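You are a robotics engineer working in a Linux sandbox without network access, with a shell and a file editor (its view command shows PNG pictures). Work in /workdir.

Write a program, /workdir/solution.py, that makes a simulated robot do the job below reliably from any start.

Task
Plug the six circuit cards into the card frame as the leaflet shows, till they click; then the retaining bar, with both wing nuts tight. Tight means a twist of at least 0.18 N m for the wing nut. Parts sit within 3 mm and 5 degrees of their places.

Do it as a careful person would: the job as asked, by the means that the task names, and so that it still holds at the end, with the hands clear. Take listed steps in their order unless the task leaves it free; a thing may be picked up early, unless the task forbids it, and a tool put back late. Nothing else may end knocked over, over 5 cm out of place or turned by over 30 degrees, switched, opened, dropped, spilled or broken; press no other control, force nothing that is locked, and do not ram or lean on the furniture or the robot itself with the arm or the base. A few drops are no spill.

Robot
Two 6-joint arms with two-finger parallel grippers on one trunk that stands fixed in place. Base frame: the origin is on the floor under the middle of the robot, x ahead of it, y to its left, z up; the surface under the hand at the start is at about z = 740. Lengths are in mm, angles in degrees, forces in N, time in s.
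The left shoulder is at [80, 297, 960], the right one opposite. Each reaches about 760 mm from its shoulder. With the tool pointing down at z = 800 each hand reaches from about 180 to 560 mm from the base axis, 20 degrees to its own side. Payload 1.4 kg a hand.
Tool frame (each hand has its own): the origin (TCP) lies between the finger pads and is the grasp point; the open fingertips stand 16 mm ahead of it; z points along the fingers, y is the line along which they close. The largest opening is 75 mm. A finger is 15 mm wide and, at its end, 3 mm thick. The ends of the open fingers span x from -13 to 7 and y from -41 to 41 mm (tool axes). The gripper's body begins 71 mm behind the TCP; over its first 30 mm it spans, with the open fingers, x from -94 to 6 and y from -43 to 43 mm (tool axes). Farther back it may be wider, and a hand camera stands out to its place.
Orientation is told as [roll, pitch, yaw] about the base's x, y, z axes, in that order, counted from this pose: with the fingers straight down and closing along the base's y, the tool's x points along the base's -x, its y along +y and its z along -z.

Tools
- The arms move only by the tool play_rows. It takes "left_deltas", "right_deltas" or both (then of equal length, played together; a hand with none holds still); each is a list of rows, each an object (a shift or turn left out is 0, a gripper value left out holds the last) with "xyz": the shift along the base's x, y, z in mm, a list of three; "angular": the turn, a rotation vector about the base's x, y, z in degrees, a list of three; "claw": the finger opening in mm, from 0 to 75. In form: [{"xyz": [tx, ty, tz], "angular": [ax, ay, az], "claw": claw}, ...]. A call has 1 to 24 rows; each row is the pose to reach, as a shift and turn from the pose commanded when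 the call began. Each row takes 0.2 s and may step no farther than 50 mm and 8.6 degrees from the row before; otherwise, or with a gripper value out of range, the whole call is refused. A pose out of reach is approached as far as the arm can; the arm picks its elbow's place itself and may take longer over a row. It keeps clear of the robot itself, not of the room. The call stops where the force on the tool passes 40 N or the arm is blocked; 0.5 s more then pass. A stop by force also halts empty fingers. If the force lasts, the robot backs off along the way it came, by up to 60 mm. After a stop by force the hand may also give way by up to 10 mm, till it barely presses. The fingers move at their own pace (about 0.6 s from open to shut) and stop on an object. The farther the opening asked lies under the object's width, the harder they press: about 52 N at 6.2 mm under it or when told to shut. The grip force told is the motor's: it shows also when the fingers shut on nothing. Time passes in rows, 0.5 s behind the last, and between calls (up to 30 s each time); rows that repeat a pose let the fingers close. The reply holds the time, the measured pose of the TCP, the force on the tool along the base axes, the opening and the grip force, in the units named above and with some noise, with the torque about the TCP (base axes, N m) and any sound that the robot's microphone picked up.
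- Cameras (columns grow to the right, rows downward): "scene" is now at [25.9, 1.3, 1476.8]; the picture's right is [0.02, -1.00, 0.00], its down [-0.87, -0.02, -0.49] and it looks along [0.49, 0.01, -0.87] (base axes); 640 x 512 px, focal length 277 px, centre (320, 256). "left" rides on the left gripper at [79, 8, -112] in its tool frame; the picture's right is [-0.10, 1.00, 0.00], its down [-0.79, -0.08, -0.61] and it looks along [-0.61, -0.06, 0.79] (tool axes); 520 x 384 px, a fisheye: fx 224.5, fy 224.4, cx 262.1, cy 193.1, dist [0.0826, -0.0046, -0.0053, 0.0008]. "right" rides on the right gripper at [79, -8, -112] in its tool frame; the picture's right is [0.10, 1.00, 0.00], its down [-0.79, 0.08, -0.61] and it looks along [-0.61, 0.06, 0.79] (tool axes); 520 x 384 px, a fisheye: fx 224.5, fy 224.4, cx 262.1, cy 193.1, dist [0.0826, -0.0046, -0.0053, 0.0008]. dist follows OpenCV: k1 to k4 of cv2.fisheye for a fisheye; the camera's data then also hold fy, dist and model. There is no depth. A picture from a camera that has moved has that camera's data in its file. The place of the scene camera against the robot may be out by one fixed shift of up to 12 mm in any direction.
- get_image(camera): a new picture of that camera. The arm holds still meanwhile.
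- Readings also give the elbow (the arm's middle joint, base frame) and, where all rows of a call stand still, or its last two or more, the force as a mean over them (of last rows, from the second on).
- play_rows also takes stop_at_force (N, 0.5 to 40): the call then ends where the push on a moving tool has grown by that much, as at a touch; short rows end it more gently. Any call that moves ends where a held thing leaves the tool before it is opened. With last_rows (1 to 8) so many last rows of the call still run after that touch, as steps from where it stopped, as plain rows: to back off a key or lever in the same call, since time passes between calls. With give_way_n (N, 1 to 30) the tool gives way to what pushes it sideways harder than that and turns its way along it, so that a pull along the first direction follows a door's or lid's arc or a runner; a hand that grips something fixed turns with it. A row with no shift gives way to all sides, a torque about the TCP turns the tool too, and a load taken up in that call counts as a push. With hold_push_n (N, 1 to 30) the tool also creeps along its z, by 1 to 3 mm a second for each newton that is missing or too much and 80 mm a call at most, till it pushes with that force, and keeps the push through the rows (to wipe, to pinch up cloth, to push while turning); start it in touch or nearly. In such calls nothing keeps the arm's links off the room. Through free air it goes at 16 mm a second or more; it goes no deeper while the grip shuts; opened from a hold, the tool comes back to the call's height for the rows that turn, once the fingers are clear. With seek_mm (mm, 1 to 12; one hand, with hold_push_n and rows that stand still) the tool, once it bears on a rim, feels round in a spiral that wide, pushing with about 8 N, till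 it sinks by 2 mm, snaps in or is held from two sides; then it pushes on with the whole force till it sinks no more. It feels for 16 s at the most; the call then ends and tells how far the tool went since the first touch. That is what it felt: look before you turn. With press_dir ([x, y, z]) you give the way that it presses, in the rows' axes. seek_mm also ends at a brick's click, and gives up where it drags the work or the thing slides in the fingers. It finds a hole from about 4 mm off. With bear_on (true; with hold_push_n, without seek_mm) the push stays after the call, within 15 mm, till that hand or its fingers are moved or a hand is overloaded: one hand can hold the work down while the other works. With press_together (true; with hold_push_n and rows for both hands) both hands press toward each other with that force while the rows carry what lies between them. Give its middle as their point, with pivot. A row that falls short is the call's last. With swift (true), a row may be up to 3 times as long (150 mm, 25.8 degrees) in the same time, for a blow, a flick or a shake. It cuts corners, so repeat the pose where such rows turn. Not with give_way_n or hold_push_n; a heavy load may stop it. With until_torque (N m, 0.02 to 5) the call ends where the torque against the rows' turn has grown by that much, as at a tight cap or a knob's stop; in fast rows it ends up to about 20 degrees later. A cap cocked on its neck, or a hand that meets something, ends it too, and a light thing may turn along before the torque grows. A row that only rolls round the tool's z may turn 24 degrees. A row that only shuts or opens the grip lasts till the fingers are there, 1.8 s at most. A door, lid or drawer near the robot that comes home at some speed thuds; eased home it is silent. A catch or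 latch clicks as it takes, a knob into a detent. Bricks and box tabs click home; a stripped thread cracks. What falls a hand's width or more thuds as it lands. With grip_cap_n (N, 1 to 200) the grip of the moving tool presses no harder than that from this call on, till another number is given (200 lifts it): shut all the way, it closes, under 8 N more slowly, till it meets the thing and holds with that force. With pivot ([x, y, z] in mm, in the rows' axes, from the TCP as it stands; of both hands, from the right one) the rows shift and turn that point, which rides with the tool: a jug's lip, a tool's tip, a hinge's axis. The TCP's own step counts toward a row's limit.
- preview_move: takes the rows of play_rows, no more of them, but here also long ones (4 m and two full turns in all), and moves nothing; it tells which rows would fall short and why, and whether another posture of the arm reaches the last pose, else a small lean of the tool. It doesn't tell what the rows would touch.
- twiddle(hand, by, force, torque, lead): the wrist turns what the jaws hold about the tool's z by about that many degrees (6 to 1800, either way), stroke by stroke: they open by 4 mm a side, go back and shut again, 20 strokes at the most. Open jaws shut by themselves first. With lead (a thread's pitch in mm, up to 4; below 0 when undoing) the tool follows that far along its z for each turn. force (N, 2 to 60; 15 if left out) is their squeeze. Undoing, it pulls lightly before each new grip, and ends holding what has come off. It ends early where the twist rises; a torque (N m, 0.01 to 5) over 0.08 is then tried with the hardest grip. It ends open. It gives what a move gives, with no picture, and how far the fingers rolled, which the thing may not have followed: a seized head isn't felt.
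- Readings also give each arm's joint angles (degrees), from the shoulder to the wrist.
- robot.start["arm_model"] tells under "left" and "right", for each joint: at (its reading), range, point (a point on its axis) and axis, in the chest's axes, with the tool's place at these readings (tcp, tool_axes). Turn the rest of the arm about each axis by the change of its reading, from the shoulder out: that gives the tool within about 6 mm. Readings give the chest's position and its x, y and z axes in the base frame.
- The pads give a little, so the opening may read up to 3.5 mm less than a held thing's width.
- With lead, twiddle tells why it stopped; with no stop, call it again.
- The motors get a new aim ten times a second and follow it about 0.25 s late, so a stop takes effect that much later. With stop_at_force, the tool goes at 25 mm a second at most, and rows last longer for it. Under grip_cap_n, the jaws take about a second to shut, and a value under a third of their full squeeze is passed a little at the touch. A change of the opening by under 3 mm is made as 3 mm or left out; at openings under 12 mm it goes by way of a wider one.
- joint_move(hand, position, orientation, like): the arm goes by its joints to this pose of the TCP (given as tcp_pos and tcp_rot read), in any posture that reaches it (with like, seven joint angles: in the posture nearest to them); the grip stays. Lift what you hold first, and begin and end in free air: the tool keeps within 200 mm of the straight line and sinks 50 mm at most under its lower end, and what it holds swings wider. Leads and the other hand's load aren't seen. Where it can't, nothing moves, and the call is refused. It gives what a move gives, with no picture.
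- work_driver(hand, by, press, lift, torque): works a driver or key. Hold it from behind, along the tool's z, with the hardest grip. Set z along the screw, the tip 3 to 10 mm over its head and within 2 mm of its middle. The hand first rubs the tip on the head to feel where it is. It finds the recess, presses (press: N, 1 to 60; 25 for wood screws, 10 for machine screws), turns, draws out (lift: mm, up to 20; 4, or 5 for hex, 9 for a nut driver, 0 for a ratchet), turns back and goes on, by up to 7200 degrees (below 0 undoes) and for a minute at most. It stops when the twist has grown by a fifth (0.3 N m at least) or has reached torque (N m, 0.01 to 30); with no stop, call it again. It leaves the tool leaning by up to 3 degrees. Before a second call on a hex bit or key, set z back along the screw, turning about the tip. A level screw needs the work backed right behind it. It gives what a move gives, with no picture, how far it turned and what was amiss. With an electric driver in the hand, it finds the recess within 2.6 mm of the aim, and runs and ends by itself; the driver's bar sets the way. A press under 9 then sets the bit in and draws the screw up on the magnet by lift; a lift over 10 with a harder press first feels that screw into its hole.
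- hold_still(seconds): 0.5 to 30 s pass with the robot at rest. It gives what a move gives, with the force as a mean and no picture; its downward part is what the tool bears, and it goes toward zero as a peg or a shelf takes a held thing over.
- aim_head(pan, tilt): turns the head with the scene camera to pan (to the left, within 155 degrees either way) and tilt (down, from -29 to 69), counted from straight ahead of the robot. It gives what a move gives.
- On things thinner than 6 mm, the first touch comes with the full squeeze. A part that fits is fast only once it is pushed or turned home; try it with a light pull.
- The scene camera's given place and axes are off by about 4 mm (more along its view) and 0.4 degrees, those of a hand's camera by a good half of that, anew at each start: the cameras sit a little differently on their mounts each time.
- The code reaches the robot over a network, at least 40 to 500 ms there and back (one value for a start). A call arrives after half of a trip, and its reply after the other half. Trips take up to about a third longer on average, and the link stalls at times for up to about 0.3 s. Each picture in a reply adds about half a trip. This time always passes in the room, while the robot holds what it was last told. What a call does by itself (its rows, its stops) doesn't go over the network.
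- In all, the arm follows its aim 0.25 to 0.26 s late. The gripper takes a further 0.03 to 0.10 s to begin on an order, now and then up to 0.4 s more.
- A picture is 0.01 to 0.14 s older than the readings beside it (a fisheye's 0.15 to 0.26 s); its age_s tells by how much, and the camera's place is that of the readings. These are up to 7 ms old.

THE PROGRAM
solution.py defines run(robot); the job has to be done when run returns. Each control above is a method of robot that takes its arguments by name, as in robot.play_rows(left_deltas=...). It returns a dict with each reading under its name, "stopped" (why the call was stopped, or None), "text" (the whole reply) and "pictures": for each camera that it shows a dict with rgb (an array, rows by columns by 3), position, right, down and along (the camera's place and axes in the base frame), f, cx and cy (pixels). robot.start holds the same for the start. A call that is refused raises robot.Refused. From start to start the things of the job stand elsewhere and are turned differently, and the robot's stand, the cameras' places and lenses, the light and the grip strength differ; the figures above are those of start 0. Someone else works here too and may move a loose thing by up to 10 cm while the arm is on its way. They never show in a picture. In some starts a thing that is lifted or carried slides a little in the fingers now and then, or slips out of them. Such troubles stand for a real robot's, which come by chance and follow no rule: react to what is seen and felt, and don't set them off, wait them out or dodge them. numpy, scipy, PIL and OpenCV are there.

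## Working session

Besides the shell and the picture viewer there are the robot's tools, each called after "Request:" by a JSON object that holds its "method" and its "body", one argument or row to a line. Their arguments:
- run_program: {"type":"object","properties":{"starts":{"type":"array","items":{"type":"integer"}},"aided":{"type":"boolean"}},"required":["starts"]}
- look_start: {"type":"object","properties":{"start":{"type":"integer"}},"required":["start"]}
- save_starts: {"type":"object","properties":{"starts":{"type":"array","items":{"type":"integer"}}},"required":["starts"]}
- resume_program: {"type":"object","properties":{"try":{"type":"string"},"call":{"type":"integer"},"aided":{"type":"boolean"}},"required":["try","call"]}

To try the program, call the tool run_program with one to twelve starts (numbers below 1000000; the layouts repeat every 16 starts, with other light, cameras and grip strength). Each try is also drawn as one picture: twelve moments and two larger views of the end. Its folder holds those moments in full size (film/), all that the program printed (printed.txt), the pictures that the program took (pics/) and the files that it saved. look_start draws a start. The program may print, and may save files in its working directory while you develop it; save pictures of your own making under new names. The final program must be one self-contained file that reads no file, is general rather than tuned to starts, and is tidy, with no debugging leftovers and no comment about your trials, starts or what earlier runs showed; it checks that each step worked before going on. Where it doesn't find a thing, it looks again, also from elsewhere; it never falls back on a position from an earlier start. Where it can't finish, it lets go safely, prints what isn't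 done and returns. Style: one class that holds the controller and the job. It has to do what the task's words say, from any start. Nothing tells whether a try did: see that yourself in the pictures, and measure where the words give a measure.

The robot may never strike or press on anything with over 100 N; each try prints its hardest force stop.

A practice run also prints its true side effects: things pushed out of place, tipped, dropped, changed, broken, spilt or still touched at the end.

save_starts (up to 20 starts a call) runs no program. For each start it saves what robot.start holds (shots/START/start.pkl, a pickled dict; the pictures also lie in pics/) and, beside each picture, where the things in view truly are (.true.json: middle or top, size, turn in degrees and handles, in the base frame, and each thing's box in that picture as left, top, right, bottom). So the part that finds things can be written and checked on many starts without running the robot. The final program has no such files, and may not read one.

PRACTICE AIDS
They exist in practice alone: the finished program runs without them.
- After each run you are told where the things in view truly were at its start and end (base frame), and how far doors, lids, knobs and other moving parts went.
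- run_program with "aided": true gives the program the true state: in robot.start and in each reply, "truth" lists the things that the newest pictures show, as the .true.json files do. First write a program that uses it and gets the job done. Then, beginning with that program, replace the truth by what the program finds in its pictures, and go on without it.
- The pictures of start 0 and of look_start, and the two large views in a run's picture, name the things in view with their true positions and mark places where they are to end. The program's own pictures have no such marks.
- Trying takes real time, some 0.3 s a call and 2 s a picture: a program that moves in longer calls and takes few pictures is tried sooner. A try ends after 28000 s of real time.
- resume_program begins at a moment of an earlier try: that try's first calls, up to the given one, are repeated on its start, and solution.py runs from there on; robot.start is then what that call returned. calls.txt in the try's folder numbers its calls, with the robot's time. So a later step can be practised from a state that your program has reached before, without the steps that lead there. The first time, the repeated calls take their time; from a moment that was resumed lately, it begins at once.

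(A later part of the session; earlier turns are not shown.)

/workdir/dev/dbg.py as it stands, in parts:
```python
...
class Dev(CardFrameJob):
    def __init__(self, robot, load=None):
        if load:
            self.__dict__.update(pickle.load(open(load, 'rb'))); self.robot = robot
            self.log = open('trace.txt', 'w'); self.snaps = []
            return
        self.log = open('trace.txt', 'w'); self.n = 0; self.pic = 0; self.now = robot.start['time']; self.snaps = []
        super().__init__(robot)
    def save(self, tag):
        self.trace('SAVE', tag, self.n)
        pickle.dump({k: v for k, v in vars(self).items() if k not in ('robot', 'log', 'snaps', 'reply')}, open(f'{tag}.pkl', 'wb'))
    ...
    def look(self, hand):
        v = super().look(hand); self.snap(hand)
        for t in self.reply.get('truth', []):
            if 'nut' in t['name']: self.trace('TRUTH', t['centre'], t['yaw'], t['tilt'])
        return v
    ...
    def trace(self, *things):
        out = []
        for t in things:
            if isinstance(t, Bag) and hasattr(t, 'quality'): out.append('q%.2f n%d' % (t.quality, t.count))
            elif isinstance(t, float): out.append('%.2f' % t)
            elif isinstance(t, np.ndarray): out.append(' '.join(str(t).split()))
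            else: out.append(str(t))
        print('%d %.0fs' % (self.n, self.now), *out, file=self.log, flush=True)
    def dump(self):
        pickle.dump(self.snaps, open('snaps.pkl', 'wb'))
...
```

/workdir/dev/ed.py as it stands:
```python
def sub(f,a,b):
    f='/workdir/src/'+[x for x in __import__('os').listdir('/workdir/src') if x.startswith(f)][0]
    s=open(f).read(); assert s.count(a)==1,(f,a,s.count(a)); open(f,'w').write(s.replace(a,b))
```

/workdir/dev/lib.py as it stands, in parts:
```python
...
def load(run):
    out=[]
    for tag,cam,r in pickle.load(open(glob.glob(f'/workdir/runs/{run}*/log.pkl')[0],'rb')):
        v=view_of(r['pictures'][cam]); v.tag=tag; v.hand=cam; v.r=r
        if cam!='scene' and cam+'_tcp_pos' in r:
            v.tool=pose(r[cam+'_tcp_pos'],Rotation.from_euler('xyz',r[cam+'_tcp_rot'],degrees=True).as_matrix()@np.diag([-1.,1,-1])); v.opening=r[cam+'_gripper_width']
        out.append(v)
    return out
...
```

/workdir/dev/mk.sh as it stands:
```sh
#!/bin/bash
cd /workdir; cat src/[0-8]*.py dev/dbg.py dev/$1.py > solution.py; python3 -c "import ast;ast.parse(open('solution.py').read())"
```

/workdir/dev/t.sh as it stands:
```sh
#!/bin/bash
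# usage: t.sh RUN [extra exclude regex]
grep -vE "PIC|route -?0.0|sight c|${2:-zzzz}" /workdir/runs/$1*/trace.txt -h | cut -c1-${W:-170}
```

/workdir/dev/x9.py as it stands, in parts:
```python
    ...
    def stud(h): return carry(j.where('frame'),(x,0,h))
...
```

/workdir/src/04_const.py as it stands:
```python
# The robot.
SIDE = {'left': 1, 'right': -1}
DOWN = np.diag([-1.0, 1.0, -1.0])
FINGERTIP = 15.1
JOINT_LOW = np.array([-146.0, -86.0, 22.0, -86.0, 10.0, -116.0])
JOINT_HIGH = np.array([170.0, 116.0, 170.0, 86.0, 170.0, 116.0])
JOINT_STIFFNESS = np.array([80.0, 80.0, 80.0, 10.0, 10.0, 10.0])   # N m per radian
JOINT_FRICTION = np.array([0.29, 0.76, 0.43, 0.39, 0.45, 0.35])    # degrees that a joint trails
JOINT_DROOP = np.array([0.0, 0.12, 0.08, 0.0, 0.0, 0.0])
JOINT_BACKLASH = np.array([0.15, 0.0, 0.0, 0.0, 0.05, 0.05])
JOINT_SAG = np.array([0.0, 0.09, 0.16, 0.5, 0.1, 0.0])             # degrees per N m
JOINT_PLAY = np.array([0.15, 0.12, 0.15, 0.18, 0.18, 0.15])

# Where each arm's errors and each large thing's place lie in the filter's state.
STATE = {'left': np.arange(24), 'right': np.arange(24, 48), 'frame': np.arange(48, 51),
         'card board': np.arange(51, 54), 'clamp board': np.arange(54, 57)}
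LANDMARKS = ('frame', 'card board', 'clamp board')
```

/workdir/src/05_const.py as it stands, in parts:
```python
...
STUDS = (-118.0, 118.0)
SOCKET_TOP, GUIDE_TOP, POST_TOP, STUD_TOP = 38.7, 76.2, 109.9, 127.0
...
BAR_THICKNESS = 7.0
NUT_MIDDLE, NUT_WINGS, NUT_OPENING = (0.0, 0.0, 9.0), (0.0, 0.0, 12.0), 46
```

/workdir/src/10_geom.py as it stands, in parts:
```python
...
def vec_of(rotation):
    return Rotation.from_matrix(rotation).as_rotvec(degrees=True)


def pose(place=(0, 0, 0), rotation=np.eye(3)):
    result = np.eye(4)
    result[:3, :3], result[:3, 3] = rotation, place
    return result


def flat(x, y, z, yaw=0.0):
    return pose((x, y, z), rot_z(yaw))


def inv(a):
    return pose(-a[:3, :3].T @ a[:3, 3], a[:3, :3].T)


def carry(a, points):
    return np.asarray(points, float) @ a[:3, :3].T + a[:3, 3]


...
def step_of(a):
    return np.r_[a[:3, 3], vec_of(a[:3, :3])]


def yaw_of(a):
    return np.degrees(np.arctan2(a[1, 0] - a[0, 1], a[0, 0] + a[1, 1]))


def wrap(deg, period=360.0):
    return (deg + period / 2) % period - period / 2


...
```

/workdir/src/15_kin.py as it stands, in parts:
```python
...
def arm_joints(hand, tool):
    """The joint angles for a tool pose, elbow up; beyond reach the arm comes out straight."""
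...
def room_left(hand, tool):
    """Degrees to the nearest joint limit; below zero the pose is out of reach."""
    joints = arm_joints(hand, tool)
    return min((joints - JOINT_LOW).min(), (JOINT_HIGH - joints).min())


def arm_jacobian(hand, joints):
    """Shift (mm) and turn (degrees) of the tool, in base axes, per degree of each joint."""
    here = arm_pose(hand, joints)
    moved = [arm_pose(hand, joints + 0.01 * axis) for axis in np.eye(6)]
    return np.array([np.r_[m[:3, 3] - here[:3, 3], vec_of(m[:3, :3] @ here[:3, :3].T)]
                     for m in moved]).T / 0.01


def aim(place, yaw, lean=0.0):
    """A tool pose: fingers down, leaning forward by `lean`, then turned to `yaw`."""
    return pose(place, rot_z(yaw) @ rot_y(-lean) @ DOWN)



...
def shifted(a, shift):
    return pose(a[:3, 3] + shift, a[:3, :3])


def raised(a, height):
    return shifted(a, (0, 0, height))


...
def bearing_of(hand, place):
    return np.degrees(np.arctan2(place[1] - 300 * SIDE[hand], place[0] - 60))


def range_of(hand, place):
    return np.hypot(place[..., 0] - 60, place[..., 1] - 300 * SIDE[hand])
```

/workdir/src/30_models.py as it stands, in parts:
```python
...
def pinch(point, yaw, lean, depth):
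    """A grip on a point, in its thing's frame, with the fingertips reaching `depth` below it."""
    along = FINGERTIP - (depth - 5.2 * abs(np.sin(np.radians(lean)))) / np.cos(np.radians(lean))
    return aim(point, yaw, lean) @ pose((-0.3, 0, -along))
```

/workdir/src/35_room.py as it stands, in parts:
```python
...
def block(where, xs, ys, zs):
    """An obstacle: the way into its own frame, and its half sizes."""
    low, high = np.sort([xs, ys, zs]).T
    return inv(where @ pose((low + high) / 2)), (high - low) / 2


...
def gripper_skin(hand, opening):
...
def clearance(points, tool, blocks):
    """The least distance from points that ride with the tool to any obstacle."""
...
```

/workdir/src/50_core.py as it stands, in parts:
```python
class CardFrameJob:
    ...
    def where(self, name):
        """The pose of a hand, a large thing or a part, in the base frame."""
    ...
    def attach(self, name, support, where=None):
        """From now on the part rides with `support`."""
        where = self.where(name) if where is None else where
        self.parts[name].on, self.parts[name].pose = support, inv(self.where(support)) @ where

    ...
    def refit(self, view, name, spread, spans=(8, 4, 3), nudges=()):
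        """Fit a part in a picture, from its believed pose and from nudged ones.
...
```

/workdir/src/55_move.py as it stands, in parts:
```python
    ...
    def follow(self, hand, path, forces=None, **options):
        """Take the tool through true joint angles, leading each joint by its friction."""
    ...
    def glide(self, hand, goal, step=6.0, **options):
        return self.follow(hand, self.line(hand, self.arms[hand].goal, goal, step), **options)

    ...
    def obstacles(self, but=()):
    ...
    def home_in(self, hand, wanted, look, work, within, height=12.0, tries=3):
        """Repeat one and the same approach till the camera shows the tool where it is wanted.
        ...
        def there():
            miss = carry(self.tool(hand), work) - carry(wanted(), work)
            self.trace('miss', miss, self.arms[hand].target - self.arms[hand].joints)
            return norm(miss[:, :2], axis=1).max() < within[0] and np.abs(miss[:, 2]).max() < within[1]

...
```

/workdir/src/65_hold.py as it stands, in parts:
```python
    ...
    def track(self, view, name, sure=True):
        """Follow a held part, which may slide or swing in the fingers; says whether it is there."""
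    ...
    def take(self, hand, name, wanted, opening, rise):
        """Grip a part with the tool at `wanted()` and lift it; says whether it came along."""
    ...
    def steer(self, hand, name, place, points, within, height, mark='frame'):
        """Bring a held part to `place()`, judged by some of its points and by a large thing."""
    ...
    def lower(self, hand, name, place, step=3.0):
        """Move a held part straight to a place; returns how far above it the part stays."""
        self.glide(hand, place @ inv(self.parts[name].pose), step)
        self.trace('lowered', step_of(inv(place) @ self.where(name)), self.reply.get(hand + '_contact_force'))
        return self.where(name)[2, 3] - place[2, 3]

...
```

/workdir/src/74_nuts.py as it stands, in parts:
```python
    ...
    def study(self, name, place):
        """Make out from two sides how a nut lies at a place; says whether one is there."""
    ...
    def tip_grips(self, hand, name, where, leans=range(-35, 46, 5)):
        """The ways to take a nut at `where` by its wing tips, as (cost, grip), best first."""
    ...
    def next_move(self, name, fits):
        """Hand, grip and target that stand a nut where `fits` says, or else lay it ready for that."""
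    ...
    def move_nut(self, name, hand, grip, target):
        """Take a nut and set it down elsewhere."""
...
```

```bash
cd /workdir; cat >> src/05_const.py <<'EOF'
NUT_LOOSE, NUT_SEAT, PITCH = STUD_TOP - 6.5, POST_TOP + BAR_THICKNESS, 0.8
EOF
python3 - <<'EOF'
import re
p='/workdir/src/05_const.py'; s=open(p).read()
s=s.replace("46\n\nNUT_LOOSE","46\nNUT_LOOSE"); open(p,'w').write(s)
p='/workdir/dev/dbg.py'; s=open(p).read()
s=s.replace("""            self.__dict__.update(pickle.load(open(load, 'rb'))); self.robot = robot
""","""            if isinstance(load, str): load = [load]
            self.__dict__.update(min((pickle.load(open(l, 'rb')) for l in load), key=lambda d: abs(d['now'] - robot.start['time']))); self.robot = robot
""")
open(p,'w').write(s)
EOF
tail -4 src/05_const.py
cat > src/76_screw.py <<'EOF'
    # -------------------------------------------------------------- screwing the nuts on

    def on_stud(self, x, height, heading, lean):
        """The tool's pose round a nut that is at this height on a stud."""
        wings = carry(self.where('frame'), np.add((x, 0, height), NUT_WINGS))
        return pinch(wings, heading, lean, 7.5) @ pose((0.8, 0, 0))

    def stroke_plan(self, x):
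        """The hand, lean, first heading and sweep of the strokes that suit a stud best, or None."""
        blocks, plans = self.obstacles(), []
        for hand, lean in product(SIDE, range(0, 46, 5)):
            body = gripper_skin(hand, NUT_OPENING)
            body = body[body[:, 2] < -20]
            headings = bearing_of(hand, carry(self.where('frame'), (x, 0, 0))) + np.arange(-120, 121, 10)
            tools = [self.on_stud(x, NUT_SEAT, heading, lean) for heading in headings]
            rooms = [min(room_left(hand, tool), room_left(hand, raised(tool, 25)) + 2) for tool in tools]
            rooms = [room if room < 0 else min(room, clearance(body, tool, blocks) - 3)
                     for room, tool in zip(rooms, tools)]
            for sweep in (90, 180):
                for k in range(sweep // 10, len(headings) - 1):
                    room = min(*rooms[k - sweep // 10:k + 1], rooms[k + 1] + 4)
                    cost = (lean / 20 + max(12 - room, 0) / 2 + 2.0 * (sweep == 90) + 2.5 * (hand == 'left')
                            + abs(k - sweep / 20 - 12) / 20)
                    if room > 2:
                        plans.append(Bag(cost=cost, room=room, hand=hand, lean=lean, first=headings[k], sweep=sweep))
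        return min(plans, key=lambda plan: plan.cost, default=None)

    def twist(self, hand):
        """The clockwise torque about the vertical, told by how far the joints trail their aims."""
        arm = self.arms[hand]
        jacobian = arm_jacobian(hand, arm.joints)
        jacobian[:3] = np.degrees(jacobian[:3]) / 1000
        return -np.linalg.solve(jacobian.T, JOINT_STIFFNESS * np.radians(arm.target - arm.joints))[5]

    def watch_nut(self, hand, name):
        """Look at a nut on a stud and correct its turn and height; says whether it is there."""
        nut, view = self.parts[name], self.look(hand)
        found = self.refit(view, name, [0.5, 0.5, 1.0, 0.5, 0.5, 4], (4, 3))
        self.trace('nut', found.pose[:3, 3], yaw_of(self.where('frame') @ found.pose), np.sqrt(np.diag(found.spread)), 'frame' in view.sighted)
        return True

    def screw(self, name, x, plan):
        """Turn a nut down its stud, stroke by stroke; says whether it ends tight."""
        hand, nut, arm = plan.hand, self.parts[name], self.arms[plan.hand]
        heading, twists, total = plan.first, [0.05], 0.0

        def tool(heading):
            return self.on_stud(x, nut.pose[2, 3], heading, plan.lean)

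        def swing(start, end, step, height):
            return self.follow(hand, [arm_joints(hand, raised(tool(h), height)) for h in
                                      np.linspace(start, end, int(abs(end - start) / step) + 2)[1:]])

        while total < 3600:
            yaw = yaw_of(self.where(name))
            start = plan.first + 10 - (plan.first + 10 - yaw) % 90
            by_tips = abs(wrap(start - yaw, 180)) > 45
            end = plan.first - (plan.sweep if by_tips else 90)
            if start - heading > 30:
                swing(heading, start - 15, 8, 6)
            self.home_in(hand, lambda: tool(start), lambda: self.watch_nut(hand, name), [(0, 0, 9)], (2.2, 1.8), 5)
            width = self.grip(hand, 0)
            self.trace('GRIP', by_tips, width, start - plan.first, total, step_of(inv(tool(start)) @ self.tool(hand)))
            before, heading, extra = self.tool(hand), start, 0.0
            while heading > end + 1 and extra < self.limit:
                step = min(heading - end, 23 if extra < 0.1 else 5)
                swing(heading, heading - step, 6, -1.5)
                heading -= step
                twists.append(self.twist(hand))
                extra = twists[-1] - np.median(twists)
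                self.trace('turn', heading - plan.first, twists[-1], extra, self.reply[hand + '_torque'][2], arm.target - arm.joints, arm.opening)
            turn = -(-yaw_of(self.tool(hand) @ inv(before)) % 360)
            total -= turn
            nut.pose = nut.pose @ flat(0, 0, max(turn * PITCH / 360, NUT_SEAT - nut.pose[2, 3]), turn)
            self.grip(hand, NUT_OPENING)
            if extra >= self.limit:
                return True
        return False

    def start_nut(self, name, x, plan):
        """Put the held nut on a stud."""
        hand, nut = plan.hand, self.parts[name]

        def place(height):
            turn = (aim((0, 0, 0), plan.first, plan.lean) @ nut.pose)
            return flat(*carry(self.where('frame'), (x, 0, height)), yaw_of(turn))

        for attempt in range(8):
            aside = self.random.normal(0, 0.25 * max(attempt - 1, 0), 3) * (1, 1, 0)
            self.steer(hand, name, lambda: shifted(place(STUD_TOP + 2.5), aside), [(0, 0, 0)], (0.9, 2), 10)
            left = self.lower(hand, name, shifted(place(NUT_LOOSE - 1.5), aside), 2)
            if left < 4.5:
                break
            self.glide(hand, raised(self.arms[hand].goal, 20))
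        self.track(self.look(hand), name)
        self.trace('on stud', step_of(inv(place(NUT_LOOSE)) @ self.where(name)))
        self.grip(hand, NUT_OPENING)
        self.attach(name, 'frame', place(NUT_LOOSE))
        return True

EOF
cat > dev/x10.py <<'EOF'
LOAD=['/workdir/runs/019_start28/stood.pkl','/workdir/runs/019_start30/stood.pkl']
def main(j):
    name='nut 1'; j.limit=0.3
    x=max(STUDS,key=lambda x: range_of('right',carry(j.where('frame'),(x,0,0))))
    t0=time.process_time(); plan=j.stroke_plan(x); j.trace('plan',plan,time.process_time()-t0)
    if plan.sweep==180: plan.sweep=90; plan.lean=45; plan.first=bearing_of('right',carry(j.where('frame'),(x,0,0)))+45
    hand=plan.hand
    def fits(w): return bool(j.tip_grips(hand,name,w,[plan.lean]))
    if not fits(j.where(name)):
        j.move_nut(name,*j.next_move(name,fits)); j.study(name,j.where(name)[:3,3])
    cost,grip=j.tip_grips(hand,name,j.where(name),[plan.lean])[0]
    j.take(hand,name,lambda: j.where(name)@grip,NUT_OPENING,25)
    j.start_nut(name,x,plan)
    j.plan=plan; j.x=x; j.save('on')
    j.trace('RESULT',j.screw(name,x,plan))
    j.glide(hand,raised(j.arms[hand].goal,20)); j.watch_nut(hand,name)
EOF
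dev/mk.sh x10; grep SAVE runs/019_start*/trace.txt; tail -3 runs/019_start30/calls.txt
```

```text
NUT_MIDDLE, NUT_WINGS, NUT_OPENING = (0.0, 0.0, 9.0), (0.0, 0.0, 12.0), 46


NUT_LOOSE, NUT_SEAT, PITCH = STUD_TOP - 6.5, POST_TOP + BAR_THICKNESS, 0.8
runs/019_start28/trace.txt:49 97s SAVE found 49
runs/019_start28/trace.txt:92 177s SAVE stood 92
runs/019_start30/trace.txt:46 92s SAVE found 46
runs/019_start30/trace.txt:121 242s SAVE stood 121
119 237.4 s get_image
120 242.5 s play_rows
121 242.7 s get_image
```

```bash
cd /workdir; python3 - <<'EOF'
import sys; sys.path.insert(0,'dev')
from ed import sub
sub('76',"turn = -(-yaw_of(self.tool(hand) @ inv(before)) % 360)","turn = wrap(yaw_of(self.tool(hand) @ inv(before)) + 90) - 90")
sub('05',"46\n\n\nNUT_LOOSE","46\nNUT_LOOSE")
EOF
dev/mk.sh x10
```

```text
(no output)
```

Request:
{"method": "resume_program", "body": {
  "try": "019_start30",
  "call": 121,
  "aided": true
}}

```text
start 30: the program ran to its end; ended at 309 s after 37 calls; force stops 0; side effects: none; picture: runs/025_start30/film.png
truly, at the start (base frame, mm): card frame middle [469.0, -125.0, 804.0], turned -9.0 degrees; retaining bar middle [482.0, -310.0, 765.0], turned -5.0 degrees; yellow circuit card middle [506.0, 96.0, 789.0], turned -94.0 degrees; blue circuit card middle [383.0, 55.0, 789.0], turned -94.0 degrees; red circuit card middle [503.0, 52.0, 789.0], turned 86.0 degrees; white circuit card middle [390.0, 155.0, 789.0], turned -94.0 degrees; green circuit card middle [509.0, 146.0, 789.0], turned -94.0 degrees; black circuit card middle [386.0, 105.0, 789.0], turned -94.0 degrees; wing nut middle [497.0, -424.0, 756.0], turned -111.0 degrees; wing nut middle [548.0, -391.0, 756.0], turned 27.0 degrees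; clamp board middle [479.0, -345.0, 751.0], turned -95.0 degrees; putty tin middle [570.0, -625.0, 757.0], turned -100.0 degrees; slotted board middle [476.0, 101.0, 753.0], turned -94.0 degrees
truly, at the end (base frame, mm): card frame middle [469.0, -125.0, 804.0], turned -9.0 degrees; retaining bar middle [469.0, -124.0, 853.0], turned -9.0 degrees; yellow circuit card middle [506.0, 96.0, 789.0], turned -94.0 degrees; blue circuit card middle [383.0, 55.0, 789.0], turned -94.0 degrees; red circuit card middle [503.0, 52.0, 789.0], turned 86.0 degrees; white circuit card middle [390.0, 155.0, 789.0], turned -94.0 degrees; green circuit card middle [509.0, 146.0, 789.0], turned -94.0 degrees; black circuit card middle [386.0, 105.0, 789.0], turned -94.0 degrees; wing nut middle [586.0, -143.0, 870.0], turned 75.0 degrees; wing nut middle [529.0, -393.0, 759.0], turned 3.0 degrees; control unit leaflet middle [808.0, -191.0, 873.0], turned -82.0 degrees; clamp board middle [479.0, -345.0, 751.0], turned -95.0 degrees; slotted board middle [476.0, 101.0, 753.0], turned -94.0 degrees
```

```bash
cd /workdir; W=200 dev/t.sh 025_start30 | tail -75
```

```text
124 248s refit nut 1 q0.49 n162 [-0.04 0.13 0.04 -0.11 0.22 1.34]
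125 252s miss [[ 2.04 -0.19 -0.53]] [-0.21 -0.36 0.69 -0.21 -0.38 0.03]
126 255s miss [[ 3.39 -0.02 0.42]] [-0.15 -0.15 0.47 0.26 -0.04 -0.1 ]
127 258s miss [[-0.72 0.61 -0.36]] [-0.05 -0.14 0.18 -0.35 -0.01 0.19]
128 258s sight frame q0.62 n448 [ 0.03 -0.68 -0.57 0.62 0.07 -0.12] 10.87
128 258s TRUTH [470.0, -365.0, 759.0] 167.00 0
128 258s TRUTH [529.0, -393.0, 759.0] 3.00 0
128 258s refit nut 1 q0.45 n164 [-0. 0.24 0.14 -0.42 0. 0.87]
128 258s miss [[-0.46 0.68 -0.6 ]] [-0.05 -0.14 0.18 -0.35 -0.01 0.19]
128 258s at [-0.05 0.61 0.83 0.19 -0.52 0.65]
129 259s width 31.00
131 262s sight frame q0.58 n639 [-0.39 1.71 -0.57 0.63 0.37 0.02] 6.48
131 262s TRUTH [468.0, -365.0, 783.0] 167.00 0
131 262s TRUTH [529.0, -393.0, 759.0] 3.00 0
131 262s refit nut 1 q0.57 n164 [ 0.01 0.77 -0.65 -0.64 0.06 -0.1 ]
131 262s refit nut 1 q0.58 n164 [-0.11 2.02 -1.41 -3.82 -0.01 -0.25]
131 262s in hand [-0.45 -0.02 1.04 0.01 0.64 0.11]
133 267s sight frame q0.70 n1243 [-3.19 3.49 -0.27 0.31 0.54 0.55] 7.90
133 267s TRUTH [586.0, -147.0, 893.0] 144.00 1
133 267s TRUTH [529.0, -393.0, 759.0] 3.00 0
133 267s refit nut 1 q0.58 n164 [-0.13 0.11 -0.01 -0.03 0.01 -0.02]
133 267s refit nut 1 q0.59 n164 [-0.2 1.2 -0.64 -3.31 0.12 -0.13]
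134 270s miss [[-0.33 -1.91 -2.28]] [ 0.27 -0.16 -0.18 0.07 0.27 0.07]
135 273s miss [[-0.58 -0.54 0.2 ]] [ 0.05 0.29 -0.51 0.31 0.01 -0.1 ]
136 273s sight frame q0.68 n1300 [-0.04 -0.41 -0.45 -0.25 0.1 0. ] 0.99
136 273s TRUTH [585.0, -144.0, 879.0] 144.00 1
136 273s TRUTH [529.0, -393.0, 759.0] 3.00 0
136 273s refit nut 1 q0.58 n164 [-0.02 0.04 -0.04 -0.02 -0. -0.01]
136 273s refit nut 1 q0.58 n164 [-0.05 0.84 -0.52 -2.02 0.01 -0.13]
136 273s miss [[-0.63 -0.38 0.66]] [ 0.05 0.29 -0.51 0.31 0.01 -0.1 ]
137 276s lowered [ 0.16 0.35 4.63 0.5 -0.23 0.11] [0.9, 0.0, 1.1]
140 280s sight frame q0.69 n1226 [-0.21 -0.3 0.05 -0.13 0.29 0.11] 2.50
140 280s TRUTH [585.0, -145.0, 894.0] 145.00 1
140 280s TRUTH [529.0, -393.0, 759.0] 3.00 0
140 280s refit nut 1 q0.58 n164 [-0.06 0.1 0.04 -0.05 -0. -0.02]
140 280s refit nut 1 q0.59 n160 [ 0. 0.29 -0.26 -5.19 -0.23 -0.06]
141 283s miss [[ 0.1 -0.9 -0.47]] [ 0.05 -0.02 -0.03 0.03 -0.16 -0.12]
142 286s miss [[-0.33 -0.46 -2.25]] [ 0.05 0.17 -0.85 0.79 0.01 -0.09]
143 289s miss [[-0.43 -0.28 -0.58]] [ 0. -0.03 -0.03 -0.05 -0.06 -0.04]
144 289s sight frame q0.69 n1308 [-0.4 0.32 0.3 -0.07 0.03 -0.02] 0.53
144 289s TRUTH [585.0, -144.0, 878.0] 145.00 1
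144 289s TRUTH [529.0, -393.0, 759.0] 3.00 0
144 289s refit nut 1 q0.60 n164 [ 0.05 -0.02 -0.1 -0.03 0. -0.02]
144 289s miss [[-0.13 -0.74 -0.88]] [ 0. -0.03 -0.03 -0.05 -0.06 -0.04]
145 292s lowered [-0.06 0.79 1.78 0.34 -0.04 0.18] [2.4, -0.2, 3.9]
146 292s sight frame q0.68 n1339 [-0.13 -0.33 -0.37 0.07 0.05 -0.04] 0.44
146 292s TRUTH [586.0, -143.0, 870.0] 145.00 0
146 292s TRUTH [529.0, -393.0, 759.0] 3.00 0
146 292s refit nut 1 q0.62 n164 [ 0.02 0.03 -0.03 -0.06 -0.02 0.01]
146 292s on stud [-0.23 1.24 0.71 0.31 -0.1 0.22]
147 294s SAVE on 147
148 296s miss [[ 0.46 0.53 -1.44]] [-0.08 -0.3 0.25 -0.02 -0.11 0.14]
149 296s sight frame q0.68 n1367 [ 0.39 0.11 0.58 0.11 -0.03 -0.03] 0.61
149 296s TRUTH [586.0, -143.0, 870.0] 144.00 0
149 296s TRUTH [529.0, -393.0, 759.0] 3.00 0
149 296s refit nut 1 q0.64 n164 [-0.03 0.11 1.09 -0.1 -0.01 0.1 ]
149 296s nut [118.02 0.12 121.59] -33.06 [0.15 0.46 0.23 0.49 0.45 2.23] True
149 296s miss [[ 0.19 0.69 -2.08]] [-0.08 -0.3 0.25 -0.02 -0.11 0.14]
150 299s miss [[ 0. -0.02 -1.31]] [-0.01 -0.33 0.37 -0.26 -0.03 -0.05]
151 299s sight frame q0.69 n1368 [-0.01 -0.1 -0.32 0.07 0.01 0.04] 0.33
151 299s TRUTH [586.0, -143.0, 870.0] 144.00 0
151 299s TRUTH [529.0, -393.0, 759.0] 3.00 0
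151 299s refit nut 1 q0.65 n164 [-0.15 0.03 0.99 -0.05 -0.1 0.52]
151 299s nut [117.87 0.09 121.49] -32.63 [0.15 0.46 0.23 0.49 0.45 2.22] True
151 299s miss [[ 0. 0.09 -1. ]] [-0.01 -0.33 0.37 -0.26 -0.03 -0.05]
152 300s GRIP True 31.00 -0.15 0.00 [ 0.33 0.23 0.85 -0.15 0.19 0.07]
153 302s turn -23.15 0.09 0.02 0.06 [ 0.01 0.01 0.09 -0.22 0.35 -0. ] 31.00
154 304s turn -46.15 -0.01 -0.06 0.05 [ 0.01 -0. 0.13 -0.28 0.22 -0.16] 31.00
155 306s turn -69.15 0.39 0.32 0.03 [-0.01 0.21 -0.44 0.33 0.25 0.27] 31.00
156 307s RESULT True
158 309s sight frame q0.68 n372 [-0.64 1.5 -0.2 0.24 0.05 -0.07] 0.95
158 309s TRUTH [586.0, -143.0, 870.0] 75.00 0
158 309s TRUTH [529.0, -393.0, 759.0] 3.00 0
158 309s refit nut 1 q0.70 n162 [ 0.29 0.22 1.41 -0.14 0.11 -1.41]
158 309s nut [118.2 -0.31 121.76] -103.20 [0.15 0.45 0.29 0.49 0.46 1.89] True
```

```bash
cd /workdir; python3 - <<'EOF'
import sys; sys.path.insert(0,'dev')
from ed import sub
sub('76',"""        jacobian = arm_jacobian(hand, arm.joints)
        jacobian[:3] = np.degrees(jacobian[:3]) / 1000
        return -np.linalg.solve(jacobian.T, JOINT_STIFFNESS * np.radians(arm.target - arm.joints))[5]
""","""        jacobian = arm_jacobian(hand, arm.joints)
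        jacobian[:3] = np.degrees(jacobian[:3]) / 1000
        lag = np.degrees(jacobian.T / JOINT_STIFFNESS[:, None])
        likely = np.diag(np.square([1.5, 1.5, 2.0, 0.04, 0.04, 0.6]))
        noise = np.diag(np.square([0.15, 0.4, 0.5, 0.5, 0.25, 0.2]))
        return -(likely @ lag.T @ np.linalg.solve(lag @ likely @ lag.T + noise, arm.target - arm.joints))[5]
""")
sub('76',"self.reply[hand + '_torque'][2]","self.reply[hand + '_torque']")
EOF
dev/mk.sh x10
```

```text
(no output)
```

Request:
{"method": "resume_program", "body": {
  "try": "019_start30",
  "call": 121,
  "aided": true
}}

```text
start 30: the program ran to its end; ended at 677 s after 255 calls; force stops 0; side effects: none; picture: runs/026_start30/film.png
truly, at the start (base frame, mm): card frame middle [469.0, -125.0, 804.0], turned -9.0 degrees; retaining bar middle [482.0, -310.0, 765.0], turned -5.0 degrees; yellow circuit card middle [506.0, 96.0, 789.0], turned -94.0 degrees; blue circuit card middle [383.0, 55.0, 789.0], turned -94.0 degrees; red circuit card middle [503.0, 52.0, 789.0], turned 86.0 degrees; white circuit card middle [390.0, 155.0, 789.0], turned -94.0 degrees; green circuit card middle [509.0, 146.0, 789.0], turned -94.0 degrees; black circuit card middle [386.0, 105.0, 789.0], turned -94.0 degrees; wing nut middle [497.0, -424.0, 756.0], turned -111.0 degrees; wing nut middle [548.0, -391.0, 756.0], turned 27.0 degrees; clamp board middle [479.0, -345.0, 751.0], turned -95.0 degrees; putty tin middle [570.0, -625.0, 757.0], turned -100.0 degrees; slotted board middle [476.0, 101.0, 753.0], turned -94.0 degrees
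truly, at the end (base frame, mm): card frame middle [469.0, -125.0, 804.0], turned -9.0 degrees; retaining bar middle [469.0, -124.0, 853.0], turned -9.0 degrees; yellow circuit card middle [506.0, 96.0, 789.0], turned -94.0 degrees; blue circuit card middle [383.0, 55.0, 789.0], turned -94.0 degrees; red circuit card middle [503.0, 52.0, 789.0], turned 86.0 degrees; white circuit card middle [390.0, 155.0, 789.0], turned -94.0 degrees; green circuit card middle [509.0, 146.0, 789.0], turned -94.0 degrees; black circuit card middle [386.0, 105.0, 789.0], turned -94.0 degrees; wing nut middle [586.0, -143.0, 866.0], turned 102.0 degrees; wing nut middle [529.0, -393.0, 759.0], turned 3.0 degrees; control unit leaflet middle [808.0, -191.0, 873.0], turned -82.0 degrees; clamp board middle [479.0, -345.0, 751.0], turned -95.0 degrees; slotted board middle [476.0, 101.0, 753.0], turned -94.0 degrees
```

```bash
cd /workdir; grep -h plan runs/026_start30/trace.txt; grep -hE "GRIP|TRUTH \[58|s nut " runs/026_start30/trace.txt | awk '/TRUTH/{t=$6" "$7} / nut \[/{n=$0; sub(/.*nut /,"",n); sub(/\[0\..*/,"",n)} /GRIP/{print $0, "| true",t,"| seen",n}' | cut -c1-170; grep -h " turn " runs/026_start30/trace.txt | (head -12; echo; tail -22)
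```

```text
121 242s plan namespace(cost=3.775, room=np.float64(24.465675924161722), hand='right', lean=35, first=np.float64(56.996047857300624), sweep=90) 0.12
140 276s GRIP True 31.00 0.12 0.00 [ 0.51 0.04 -0.02 0.05 -0.08 -0.1 ] | true 870.0] 146.00 | seen [117.91 0.07 121.66] -30.78 
150 293s GRIP False 11.20 0.72 89.40 [ 0.59 0.04 0.48 -0.01 -0.08 -0.14] | true 870.0] 57.00 | seen [118.08 0.17 120.83] -122.31 
159 309s GRIP True 31.00 0.54 179.58 [ 0.85 -0.02 0.76 -0.22 -0.07 -0.13] | true 870.0] -33.00 | seen [117.95 0.17 121.11] 148.73 
168 324s GRIP False 11.20 0.30 269.83 [ 1.06 -0.07 0.5 -0.23 -0.11 -0.02] | true 870.0] -123.00 | seen [118.01 0.2 120.25] 57.89 
178 343s GRIP True 31.00 0.37 359.75 [-0.59 0.4 -0.6 -0.04 -0.4 -0.22] | true 870.0] 147.00 | seen [117.84 0.13 120.75] -31.45 
187 359s GRIP False 11.20 0.08 450.04 [0.16 0.02 0.86 0.14 0.18 0.06] | true 869.0] 57.00 | seen [117.95 0.08 119.37] -121.92 
197 375s GRIP True 31.00 0.89 539.23 [-0.03 -0.09 0.06 -0.32 0.02 -0.01] | true 869.0] -33.00 | seen [117.89 0.14 120.38] 149.88 
206 390s GRIP False 11.20 0.26 629.87 [-0.2 0. -0.46 -0.16 -0.31 -0.2 ] | true 869.0] -123.00 | seen [117.86 0.2 119.12] 58.00 
216 408s GRIP True 30.60 0.25 719.88 [-1.1 0.12 -0.4 -0.13 -0.13 -0.06] | true 869.0] 147.00 | seen [117.95 0.13 119.86] -31.53 
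225 423s GRIP False 11.20 0.14 809.98 [ 0.87 0.1 1.53 0.04 0.21 -0.05] | true 869.0] 56.00 | seen [117.89 0.23 119.08] -122.31 
234 438s GRIP True 31.00 0.55 899.57 [ 1.37 0.13 -0.53 -0.04 -0.06 -0.23] | true 868.0] -33.00 | seen [117.81 0.22 119.63] 149.74 
243 453s GRIP False 11.20 0.45 989.66 [-0.06 0.08 0.64 0.02 0.23 -0.44] | true 868.0] -123.00 | seen [118.03 0.14 118.66] 57.90 
253 471s GRIP True 31.00 0.36 1079.75 [ 1.53 -0.12 0.61 -0.12 -0.08 -0.02] | true 868.0] 147.00 | seen [117.89 0.17 119.2 ] -29.72 
262 486s GRIP False 11.20 0.82 1169.29 [ 0.88 -0.02 0.02 -0.15 0.08 -0.03] | true 868.0] 57.00 | seen [117.8 0.32 118.49] -121.51 
271 502s GRIP True 30.60 0.49 1259.61 [-0.45 -0.17 -0.04 0.11 -0.11 -0.41] | true 868.0] -33.00 | seen [117.92 0.11 118.79] 148.87 
280 517s GRIP False 11.20 0.48 1349.63 [-0.03 0.05 0.36 -0.13 -0.13 -0.2 ] | true 867.0] -123.00 | seen [118.07 0.15 117.86] 57.66 
291 535s GRIP True 31.00 0.45 1439.66 [ 0.41 -0.08 -0.24 -0.11 -0.16 -0.05] | true 867.0] 147.00 | seen [117.86 0.15 118.44] -31.35 
301 553s GRIP False 11.20 0.30 1529.82 [ 0.57 -0.02 0.02 -0.16 0.12 -0.1 ] | true 867.0] 57.00 | seen [117.87 0.04 117.05] -122.05 
310 569s GRIP True 31.00 0.69 1619.42 [-0.3 0. -0.03 0.1 -0.25 -0.03] | true 867.0] -33.00 | seen [117.81 0.21 117.95] 149.35 
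319 584s GRIP False 11.20 0.60 1709.50 [ 1.15 0.12 0.23 0.22 -0.13 -0.23] | true 867.0] -123.00 | seen [117.96 0.05 116.8 ] 58.16 
328 600s GRIP True 31.00 0.37 1799.73 [-0.68 0.08 -0.2 0.03 0.06 0.08] | true 866.0] 147.00 | seen [117.87 0.02 117.44] -31.38 
339 618s GRIP False 11.20 0.03 1890.08 [ 0.06 0.03 -0.19 0.06 0.1 -0.14] | true 866.0] 58.00 | seen [117.96 -0. 116.28] -121.67 
348 634s GRIP True 31.00 0.16 1979.96 [-0.17 -0.04 -0.5 -0.16 -0.22 0.07] | true 866.0] -33.00 | seen [117.95 0.06 117.11] 148.40 
357 649s GRIP False 11.20 0.65 2069.47 [ 0. 0.04 0.02 0.01 0.08 -0.11] | true 866.0] -123.00 | seen [118.04 -0.08 116.19] 57.84 
367 667s GRIP True 31.00 0.74 2159.38 [-0.3 0.42 -0.13 -0.08 -0.1 -0.14] | true 866.0] 147.00 | seen [117.82 0.02 116.77] -30.74 
141 277s turn -22.88 -0.01 -0.03 [0.03, 0.24, 0.02] [-0.01 0.39 -0.36 0.03 0.07 -0.05] 31.00
142 279s turn -45.88 0.09 0.04 [0.0, 0.09, 0.04] [ 0.02 0.41 -0.53 0.27 0.32 0.38] 31.00
143 281s turn -68.88 0.03 -0.01 [0.06, -0.02, 0.06] [-0.08 0.21 -0.26 0.05 0.09 0.12] 31.00
144 282s turn -90.00 0.17 0.12 [-0.06, 0.18, 0.05] [-0.11 0.79 -1.44 1.03 0.15 0.73] 31.00
151 295s turn -22.28 0.06 0.01 [0.09, 0.04, 0.08] [-0.04 0.06 0.09 -0.36 0.11 0.31] 11.20
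152 297s turn -45.28 0.11 0.05 [-0.06, 0.14, 0.04] [-0.04 0.27 -0.32 0.04 0.25 0.57] 11.20
153 298s turn -68.28 0.10 0.02 [0.0, -0.03, 0.07] [-0.04 0.06 -0.02 -0.11 0.24 0.48] 11.20
154 300s turn -90.00 0.13 0.04 [-0.01, -0.03, 0.02] [-0.13 0.35 -0.73 0.52 0.09 0.59] 11.20
160 310s turn -22.46 0.05 -0.02 [-0.02, 0.07, 0.03] [ 0.01 -0.07 0.28 -0.47 0.31 0.19] 31.00
161 312s turn -45.46 0.02 -0.04 [0.0, 0.12, 0.07] [ 0.01 -0.09 0.25 -0.46 0.17 0.08] 31.00
162 314s turn -68.46 0.07 0.00 [0.22, -0.24, 0.05] [-0.02 0.03 -0.15 0.05 0.24 0.31] 31.00
163 316s turn -90.00 0.11 0.04 [0.03, 0.09, 0.05] [-0.03 0.39 -0.82 0.58 0.37 0.44] 31.00

 0.13] 11.20
349 635s turn -22.84 -0.05 -0.12 [0.16, 0.31, 0.09] [-0.01 0.27 -0.03 -0.19 0.08 -0.32] 31.00
350 637s turn -45.84 0.00 -0.06 [-0.05, 0.17, 0.09] [ 0.03 0.27 -0.08 -0.17 0.24 -0.06] 31.00
351 639s turn -68.84 0.05 -0.01 [0.04, -0.07, 0.03] [-0.07 0.51 -0.76 0.56 0.11 0.21] 31.00
352 640s turn -90.00 0.15 0.09 [-0.15, 0.12, 0.01] [-0.04 0.7 -1.12 0.8 0.32 0.64] 31.00
358 650s turn -22.35 0.04 -0.02 [-0.08, 0.05, 0.06] [-0.08 0.36 -0.36 0.1 0.05 0.21] 11.20
359 652s turn -45.35 0.10 0.04 [0.02, 0.08, 0.09] [-0.07 0.36 -0.48 0.29 0.11 0.55] 11.20
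360 654s turn -68.35 0.14 0.08 [-0.06, 0.05, 0.09] [-0.06 0.71 -1.33 1.21 0.22 0.65] 11.20
361 656s turn -90.00 0.17 0.11 [-0.01, 0.05, 0.06] [-0.12 0.58 -1.03 0.77 0.12 0.79] 11.20
368 668s turn -22.26 0.18 0.11 [0.14, -0.05, 0.18] [ 0.1 -0.07 0.6 -0.82 0.59 0.78] 31.00
369 670s turn -27.26 0.23 0.16 [0.11, 0.14, 0.24] [ 0.12 0.07 0.37 -0.64 0.77 1.02] 31.00
370 671s turn -32.26 0.25 0.18 [0.1, 0.2, 0.21] [ 0.11 0.28 -0.12 -0.13 0.78 1.14] 31.00
371 672s turn -37.26 0.30 0.23 [0.08, -0.01, 0.3] [ 0.12 0.2 0.03 -0.28 0.92 1.41] 31.00
372 673s turn -42.26 0.34 0.28 [0.22, 0.15, 0.44] [ 0.1 0.39 -0.36 0.13 0.94 1.65] 31.00
373 674s turn -47.26 0.41 0.35 [0.01, 0.0, 0.38] [ 0.1 0.47 -0.57 0.38 1.04 2.02] 31.00
```

```bash
cd /workdir; cat > dev/x11.py <<'EOF'
def main(j):
    for hand, arm in j.arms.items():
        path = np.linspace(arm_joints(hand, arm.goal), arm_joints(hand, aim((200, 480 * SIDE[hand], 1000), 40 * SIDE[hand])), 14)
        j.follow(hand, path[1:])
    hand='right'; arm=j.arms[hand]; rng=np.random.default_rng(int(j.robot.start['left_tcp_pos'][0]*10)); out=[]
    t0=time.time()
    while len(out)<450:
        p=np.array([rng.uniform(110,340),rng.uniform(-300,120),rng.uniform(750,960)])
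        tool=aim(p,bearing_of(hand,p)+rng.uniform(-110,110),rng.choice([0,0,rng.uniform(-35,45)]))
        if room_left(hand,tool)<3: continue
        row={'xyz':(tool[:3,3]-arm.command[:3,3]).tolist(),'angular':vec_of(tool[:3,:3]@arm.command[:3,:3].T).tolist()}
        r=j.robot.preview_move(right_deltas=[row])
        out.append((tool,r['text']))
    pickle.dump(out,open('prev.pkl','wb')); print(time.time()-t0)
EOF
dev/mk.sh x11
```

```text
(no output)
```

Request:
{"method": "run_program", "body": {
  "starts": [0,5],
  "aided": true
}}

```text
start 0: the program ran to its end; ended at 41 s after 452 calls; force stops 0; side effects: none; picture: runs/027_start0/film.png
truly, at the start (base frame, mm): card frame middle [412.0, 32.0, 804.0], turned -55.0 degrees; retaining bar middle [398.0, -212.0, 765.0], turned -4.0 degrees; yellow circuit card middle [421.0, 290.0, 789.0], turned -88.0 degrees; blue circuit card middle [303.0, 237.0, 789.0], turned -88.0 degrees; red circuit card middle [423.0, 246.0, 789.0], turned 92.0 degrees; white circuit card middle [300.0, 337.0, 789.0], turned -88.0 degrees; green circuit card middle [420.0, 340.0, 789.0], turned -88.0 degrees; black circuit card middle [301.0, 287.0, 789.0], turned -88.0 degrees; wing nut middle [309.0, -161.0, 756.0], turned 174.0 degrees; wing nut middle [502.0, -302.0, 756.0], turned -125.0 degrees; slotted board middle [391.0, 292.0, 753.0], turned -88.0 degrees; clamp board middle [395.0, -247.0, 751.0], turned -94.0 degrees
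truly, at the end (base frame, mm): card frame middle [412.0, 32.0, 804.0], turned -55.0 degrees; retaining bar middle [398.0, -212.0, 765.0], turned -4.0 degrees; yellow circuit card middle [421.0, 290.0, 789.0], turned -88.0 degrees; blue circuit card middle [303.0, 237.0, 789.0], turned -88.0 degrees; red circuit card middle [423.0, 246.0, 789.0], turned 92.0 degrees; white circuit card middle [300.0, 337.0, 789.0], turned -88.0 degrees; green circuit card middle [420.0, 340.0, 789.0], turned -88.0 degrees; black circuit card middle [301.0, 287.0, 789.0], turned -88.0 degrees; wing nut middle [309.0, -161.0, 756.0], turned 174.0 degrees; wing nut middle [502.0, -302.0, 756.0], turned -125.0 degrees; putty tin middle [470.0, -475.0, 757.0], turned -100.0 degrees; slotted board middle [391.0, 292.0, 753.0], turned -88.0 degrees; clamp board middle [395.0, -247.0, 751.0], turned -94.0 degrees; record brush middle [565.0, -475.0, 759.0], turned -8.0 degrees
97.08514642715454

start 5: the program ran to its end; ended at 59 s after 452 calls; force stops 0; side effects: none; picture: runs/027_start5/film.png
truly, at the start (base frame, mm): card frame middle [304.0, 74.0, 804.0], turned -33.0 degrees; retaining bar middle [350.0, -126.0, 765.0], turned -4.0 degrees; yellow circuit card middle [346.0, 316.0, 789.0], turned -89.0 degrees; blue circuit card middle [227.0, 263.0, 789.0], turned -89.0 degrees; red circuit card middle [347.0, 271.0, 789.0], turned 91.0 degrees; white circuit card middle [225.0, 363.0, 789.0], turned -89.0 degrees; green circuit card middle [345.0, 366.0, 789.0], turned -89.0 degrees; black circuit card middle [226.0, 313.0, 789.0], turned -89.0 degrees; wing nut middle [187.0, -162.0, 749.0], turned 33.0 degrees; wing nut middle [269.0,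 -230.0, 756.0], turned 71.0 degrees; slotted board middle [316.0, 318.0, 753.0], turned -89.0 degrees; clamp board middle [348.0, -161.0, 751.0], turned -94.0 degrees; control unit leaflet middle [648.0, 72.0, 873.0], turned -94.0 degrees
truly, at the end (base frame, mm): card frame middle [304.0, 74.0, 804.0], turned -33.0 degrees; retaining bar middle [350.0, -126.0, 765.0], turned -4.0 degrees; yellow circuit card middle [346.0, 316.0, 789.0], turned -89.0 degrees; blue circuit card middle [227.0, 263.0, 789.0], turned -89.0 degrees; red circuit card middle [347.0, 271.0, 789.0], turned 91.0 degrees; white circuit card middle [225.0, 363.0, 789.0], turned -89.0 degrees; green circuit card middle [345.0, 366.0, 789.0], turned -89.0 degrees; black circuit card middle [226.0, 313.0, 789.0], turned -89.0 degrees; wing nut middle [187.0, -162.0, 749.0], turned 33.0 degrees; wing nut middle [269.0, -230.0, 756.0], turned 71.0 degrees; slotted board middle [316.0, 318.0, 753.0], turned -89.0 degrees; putty tin middle [420.0, -425.0, 757.0], turned -100.0 degrees; record brush middle [515.0, -425.0, 759.0], turned -8.0 degrees; clamp board middle [348.0, -161.0, 751.0], turned -94.0 degrees; wooden case middle [525.0, -590.0, 755.0], turned -90.0 degrees
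101.40130567550659
```

```bash
cd /workdir; cat > dev/body.py <<'EOF'
import pickle,sys,re,collections,numpy as np
exec(''.join(open('/workdir/src/'+f).read() for f in ['00_head.py','04_const.py','05_const.py','10_geom.py','15_kin.py','20_vision.py','30_models.py','35_room.py']))
np.set_printoptions(precision=0,suppress=True,linewidth=200)
D=pickle.load(open('/workdir/runs/027_start0/prev.pkl','rb'))+pickle.load(open('/workdir/runs/027_start5/prev.pkl','rb'))
c=collections.Counter(re.sub(r'[-\d.]+','#',t)[:200] for _,t in D)
for k,v in c.most_common(8): print(v,k)
bad=np.array(['body' in t for _,t in D]); other=np.array(['short' in t for _,t in D])&~bad
sk=gripper_skin('right',75)
T=np.array([t for t,_ in D])
P=np.array([carry(t,sk) for t in T])
best=[]
for xf in range(60,200,10):
  for yh in range(60,260,10):
    for top in (800,900,1500):
      b=[block(pose(),(-200,xf),(-yh,yh),(0,top))]
      d=np.sqrt((np.maximum(np.abs(P-(-b[0][0][:3,3]))-b[0][1],0)**2).sum(2)).min(1)
      thr=np.sort(d[bad])[-1]
      best.append((((d<=thr)&~bad).sum(),xf,yh,top,thr))
print(bad.sum(),other.sum(),sorted(best)[:5])
for t in T[bad][:40]:
    j=arm_joints('right',t); print(t[:3,3],'head',round(yaw_of(t@pose(rotation=DOWN))),'lean',round(np.degrees(np.arccos(-t[2,2]))),j)
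EOF
python3 dev/body.py
```

```text
563 every row is in reach
190 right hand would fall short: row # (row #: the arm would meet the robot's body; short by # mm and # degrees; no clear posture reaches the last pose from here)
63 right hand would fall short: row # (row #: the arm would meet the robot's body; short by # mm and # degrees; no clear posture reaches the last pose from here; it does with the tool turned by [#, #, #]
39 right hand would fall short: row # (row #: the arm would meet the robot's body; short by # mm and # degrees; another posture of the arm reaches the last pose)
38 right hand would fall short: row # (row #: joint # at its end (# is at the shoulder); short by # mm and # degrees; another posture of the arm reaches the last pose)
3 right hand would fall short: row # (row #: joint # at its end (# is at the shoulder); short by # mm and # degrees; no clear posture reaches the last pose from here; it does with the tool turned by [#,
2 right hand would fall short: row # (row #: joint #, # at its end (# is at the shoulder); short by # mm and # degrees; another posture of the arm reaches the last pose)
1 right hand would fall short: row # (row #: joint # at its end (# is at the shoulder); short by # mm and # degrees; no clear posture reaches the last pose from here)
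292 45 [(np.int64(262), 60, 250, 800, np.float64(163.92852910463603)), (np.int64(272), 60, 240, 800, np.float64(166.0249189376313)), (np.int64(288), 60, 230, 800, np.float64(170.4139781793037)), (np.int64(299), 70, 240, 800, np.float64(163.92852910463603)), (np.int64(299), 70, 250, 800, np.float64(163.92852910463603))]
[ 158. -267.  813.] head -32 lean 0 [  4. -18. 160.  37.  90.  36.]
[ 172. -161.  795.] head -43 lean 0 [ 37.  -2. 154.  28.  90.  80.]
[185. -21. 863.] head 131 lean 0 [ 73.  17. 112.  51.  90. -58.]
[ 175. -134.  919.] head 163 lean 5 [ 64. -15. 131.  65.  85. -99.]
[ 194. -165.  757.] head 9 lean 0 [ 39.  17. 146.  18.  90.  29.]
[110. -99. 787.] head 100 lean 0 [ 80.  14. 139.  28.  90. -19.]
[133. -33. 853.] head -17 lean 0 [ 66.   9. 125.  46.  90.  82.]
[176.  61. 859.] head 9 lean 30 [58. 53. 66. 81. 68. 45.]
[125. -34. 843.] head 53 lean 0 [ 73.  17. 117.  45.  90.  20.]
[207.  92. 785.] head 58 lean 12 [69. 41. 94. 33. 92. 11.]
[ 147. -110.  799.] head 136 lean 0 [ 76.   7. 143.  30.  90. -60.]
[178.  -3. 816.] head 43 lean 0 [ 65.  29. 107.  44.  90.  22.]
[225. -34. 770.] head 52 lean 0 [ 58.  34. 111.  35.  90.   5.]
[183. -48. 767.] head 159 lean 3 [ 75.  23. 132.  25.  93. -84.]
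[ 140. -111.  762.] head 165 lean 0 [ 80.  12. 151.  17.  90. -86.]
[136.  81. 882.] head 151 lean 1 [ 84.  31.  87.  62.  89. -67.]
[233. -46. 812.] head 106 lean 0 [ 61.  25. 114.  41.  90. -44.]
[253.  44. 805.] head 139 lean 0 [ 67.  39.  94.  47.  90. -72.]
[ 172. -206.  864.] head -20 lean 0 [ 27. -17. 146.  51.  90.  47.]
[112. -40. 766.] head 23 lean 8 [ 75.  21. 134.  20.  96.  52.]
[ 158. -286.  899.] head -102 lean 0 [-18. -43. 150.  73.  90.  84.]
[ 215. -218.  818.] head -12 lean 11 [ 26. -10. 152.  29.  97.  37.]
[ 126. -294.  886.] head -65 lean 0 [-21. -43. 153.  70.  90.  43.]
[ 151. -159.  832.] head 57 lean 22 [ 57. -27. 160.  25.  90.  -0.]
[127.  83. 866.] head -2 lean 0 [74. 32. 90. 58. 90. 75.]
[ 120. -131.  876.] head -20 lean 30 [ 36.   4. 137.  56.  65.  52.]
[178. -20. 843.] head 148 lean 0 [ 75.  17. 118.  45.  90. -73.]
[144.  61. 865.] head 136 lean 0 [ 82.  31.  91.  58.  90. -54.]
[ 153. -113.  760.] head -10 lean 0 [ 53.  16. 146.  18.  90.  63.]
[188.   2. 869.] head 156 lean 0 [ 75.  18. 110.  52.  90. -81.]
[200. 107. 833.] head 21 lean 40 [ 79.  28. 108.  19. 123.  51.]
[202.  92. 808.] head 151 lean 0 [ 76.  42.  87.  51.  90. -75.]
[ 193. -171.  753.] head 104 lean 16 [ 43.   8. 158.   6.  76. -60.]
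[183. -26. 811.] head 30 lean 0 [ 62.  25. 114.  40.  90.  31.]
[187.  35. 777.] head 31 lean 0 [65. 40. 99. 41. 90. 34.]
[ 115. -157.  949.] head 168 lean 0 [ 85. -27. 132.  75.  90. -83.]
[ 111. -130.  792.] head 60 lean 0 [ 71.   7. 145.  27.  90.  11.]
[ 135. -159.  795.] head 95 lean 0 [ 69.   2. 150.  28.  90. -26.]
[ 209. -258.  827.] head 9 lean 0 [ 14.  -4. 146.  38.  90.   5.]
[170. -59. 897.] head 174 lean 0 [ 75.  -1. 124.  56.  90. -99.]
```

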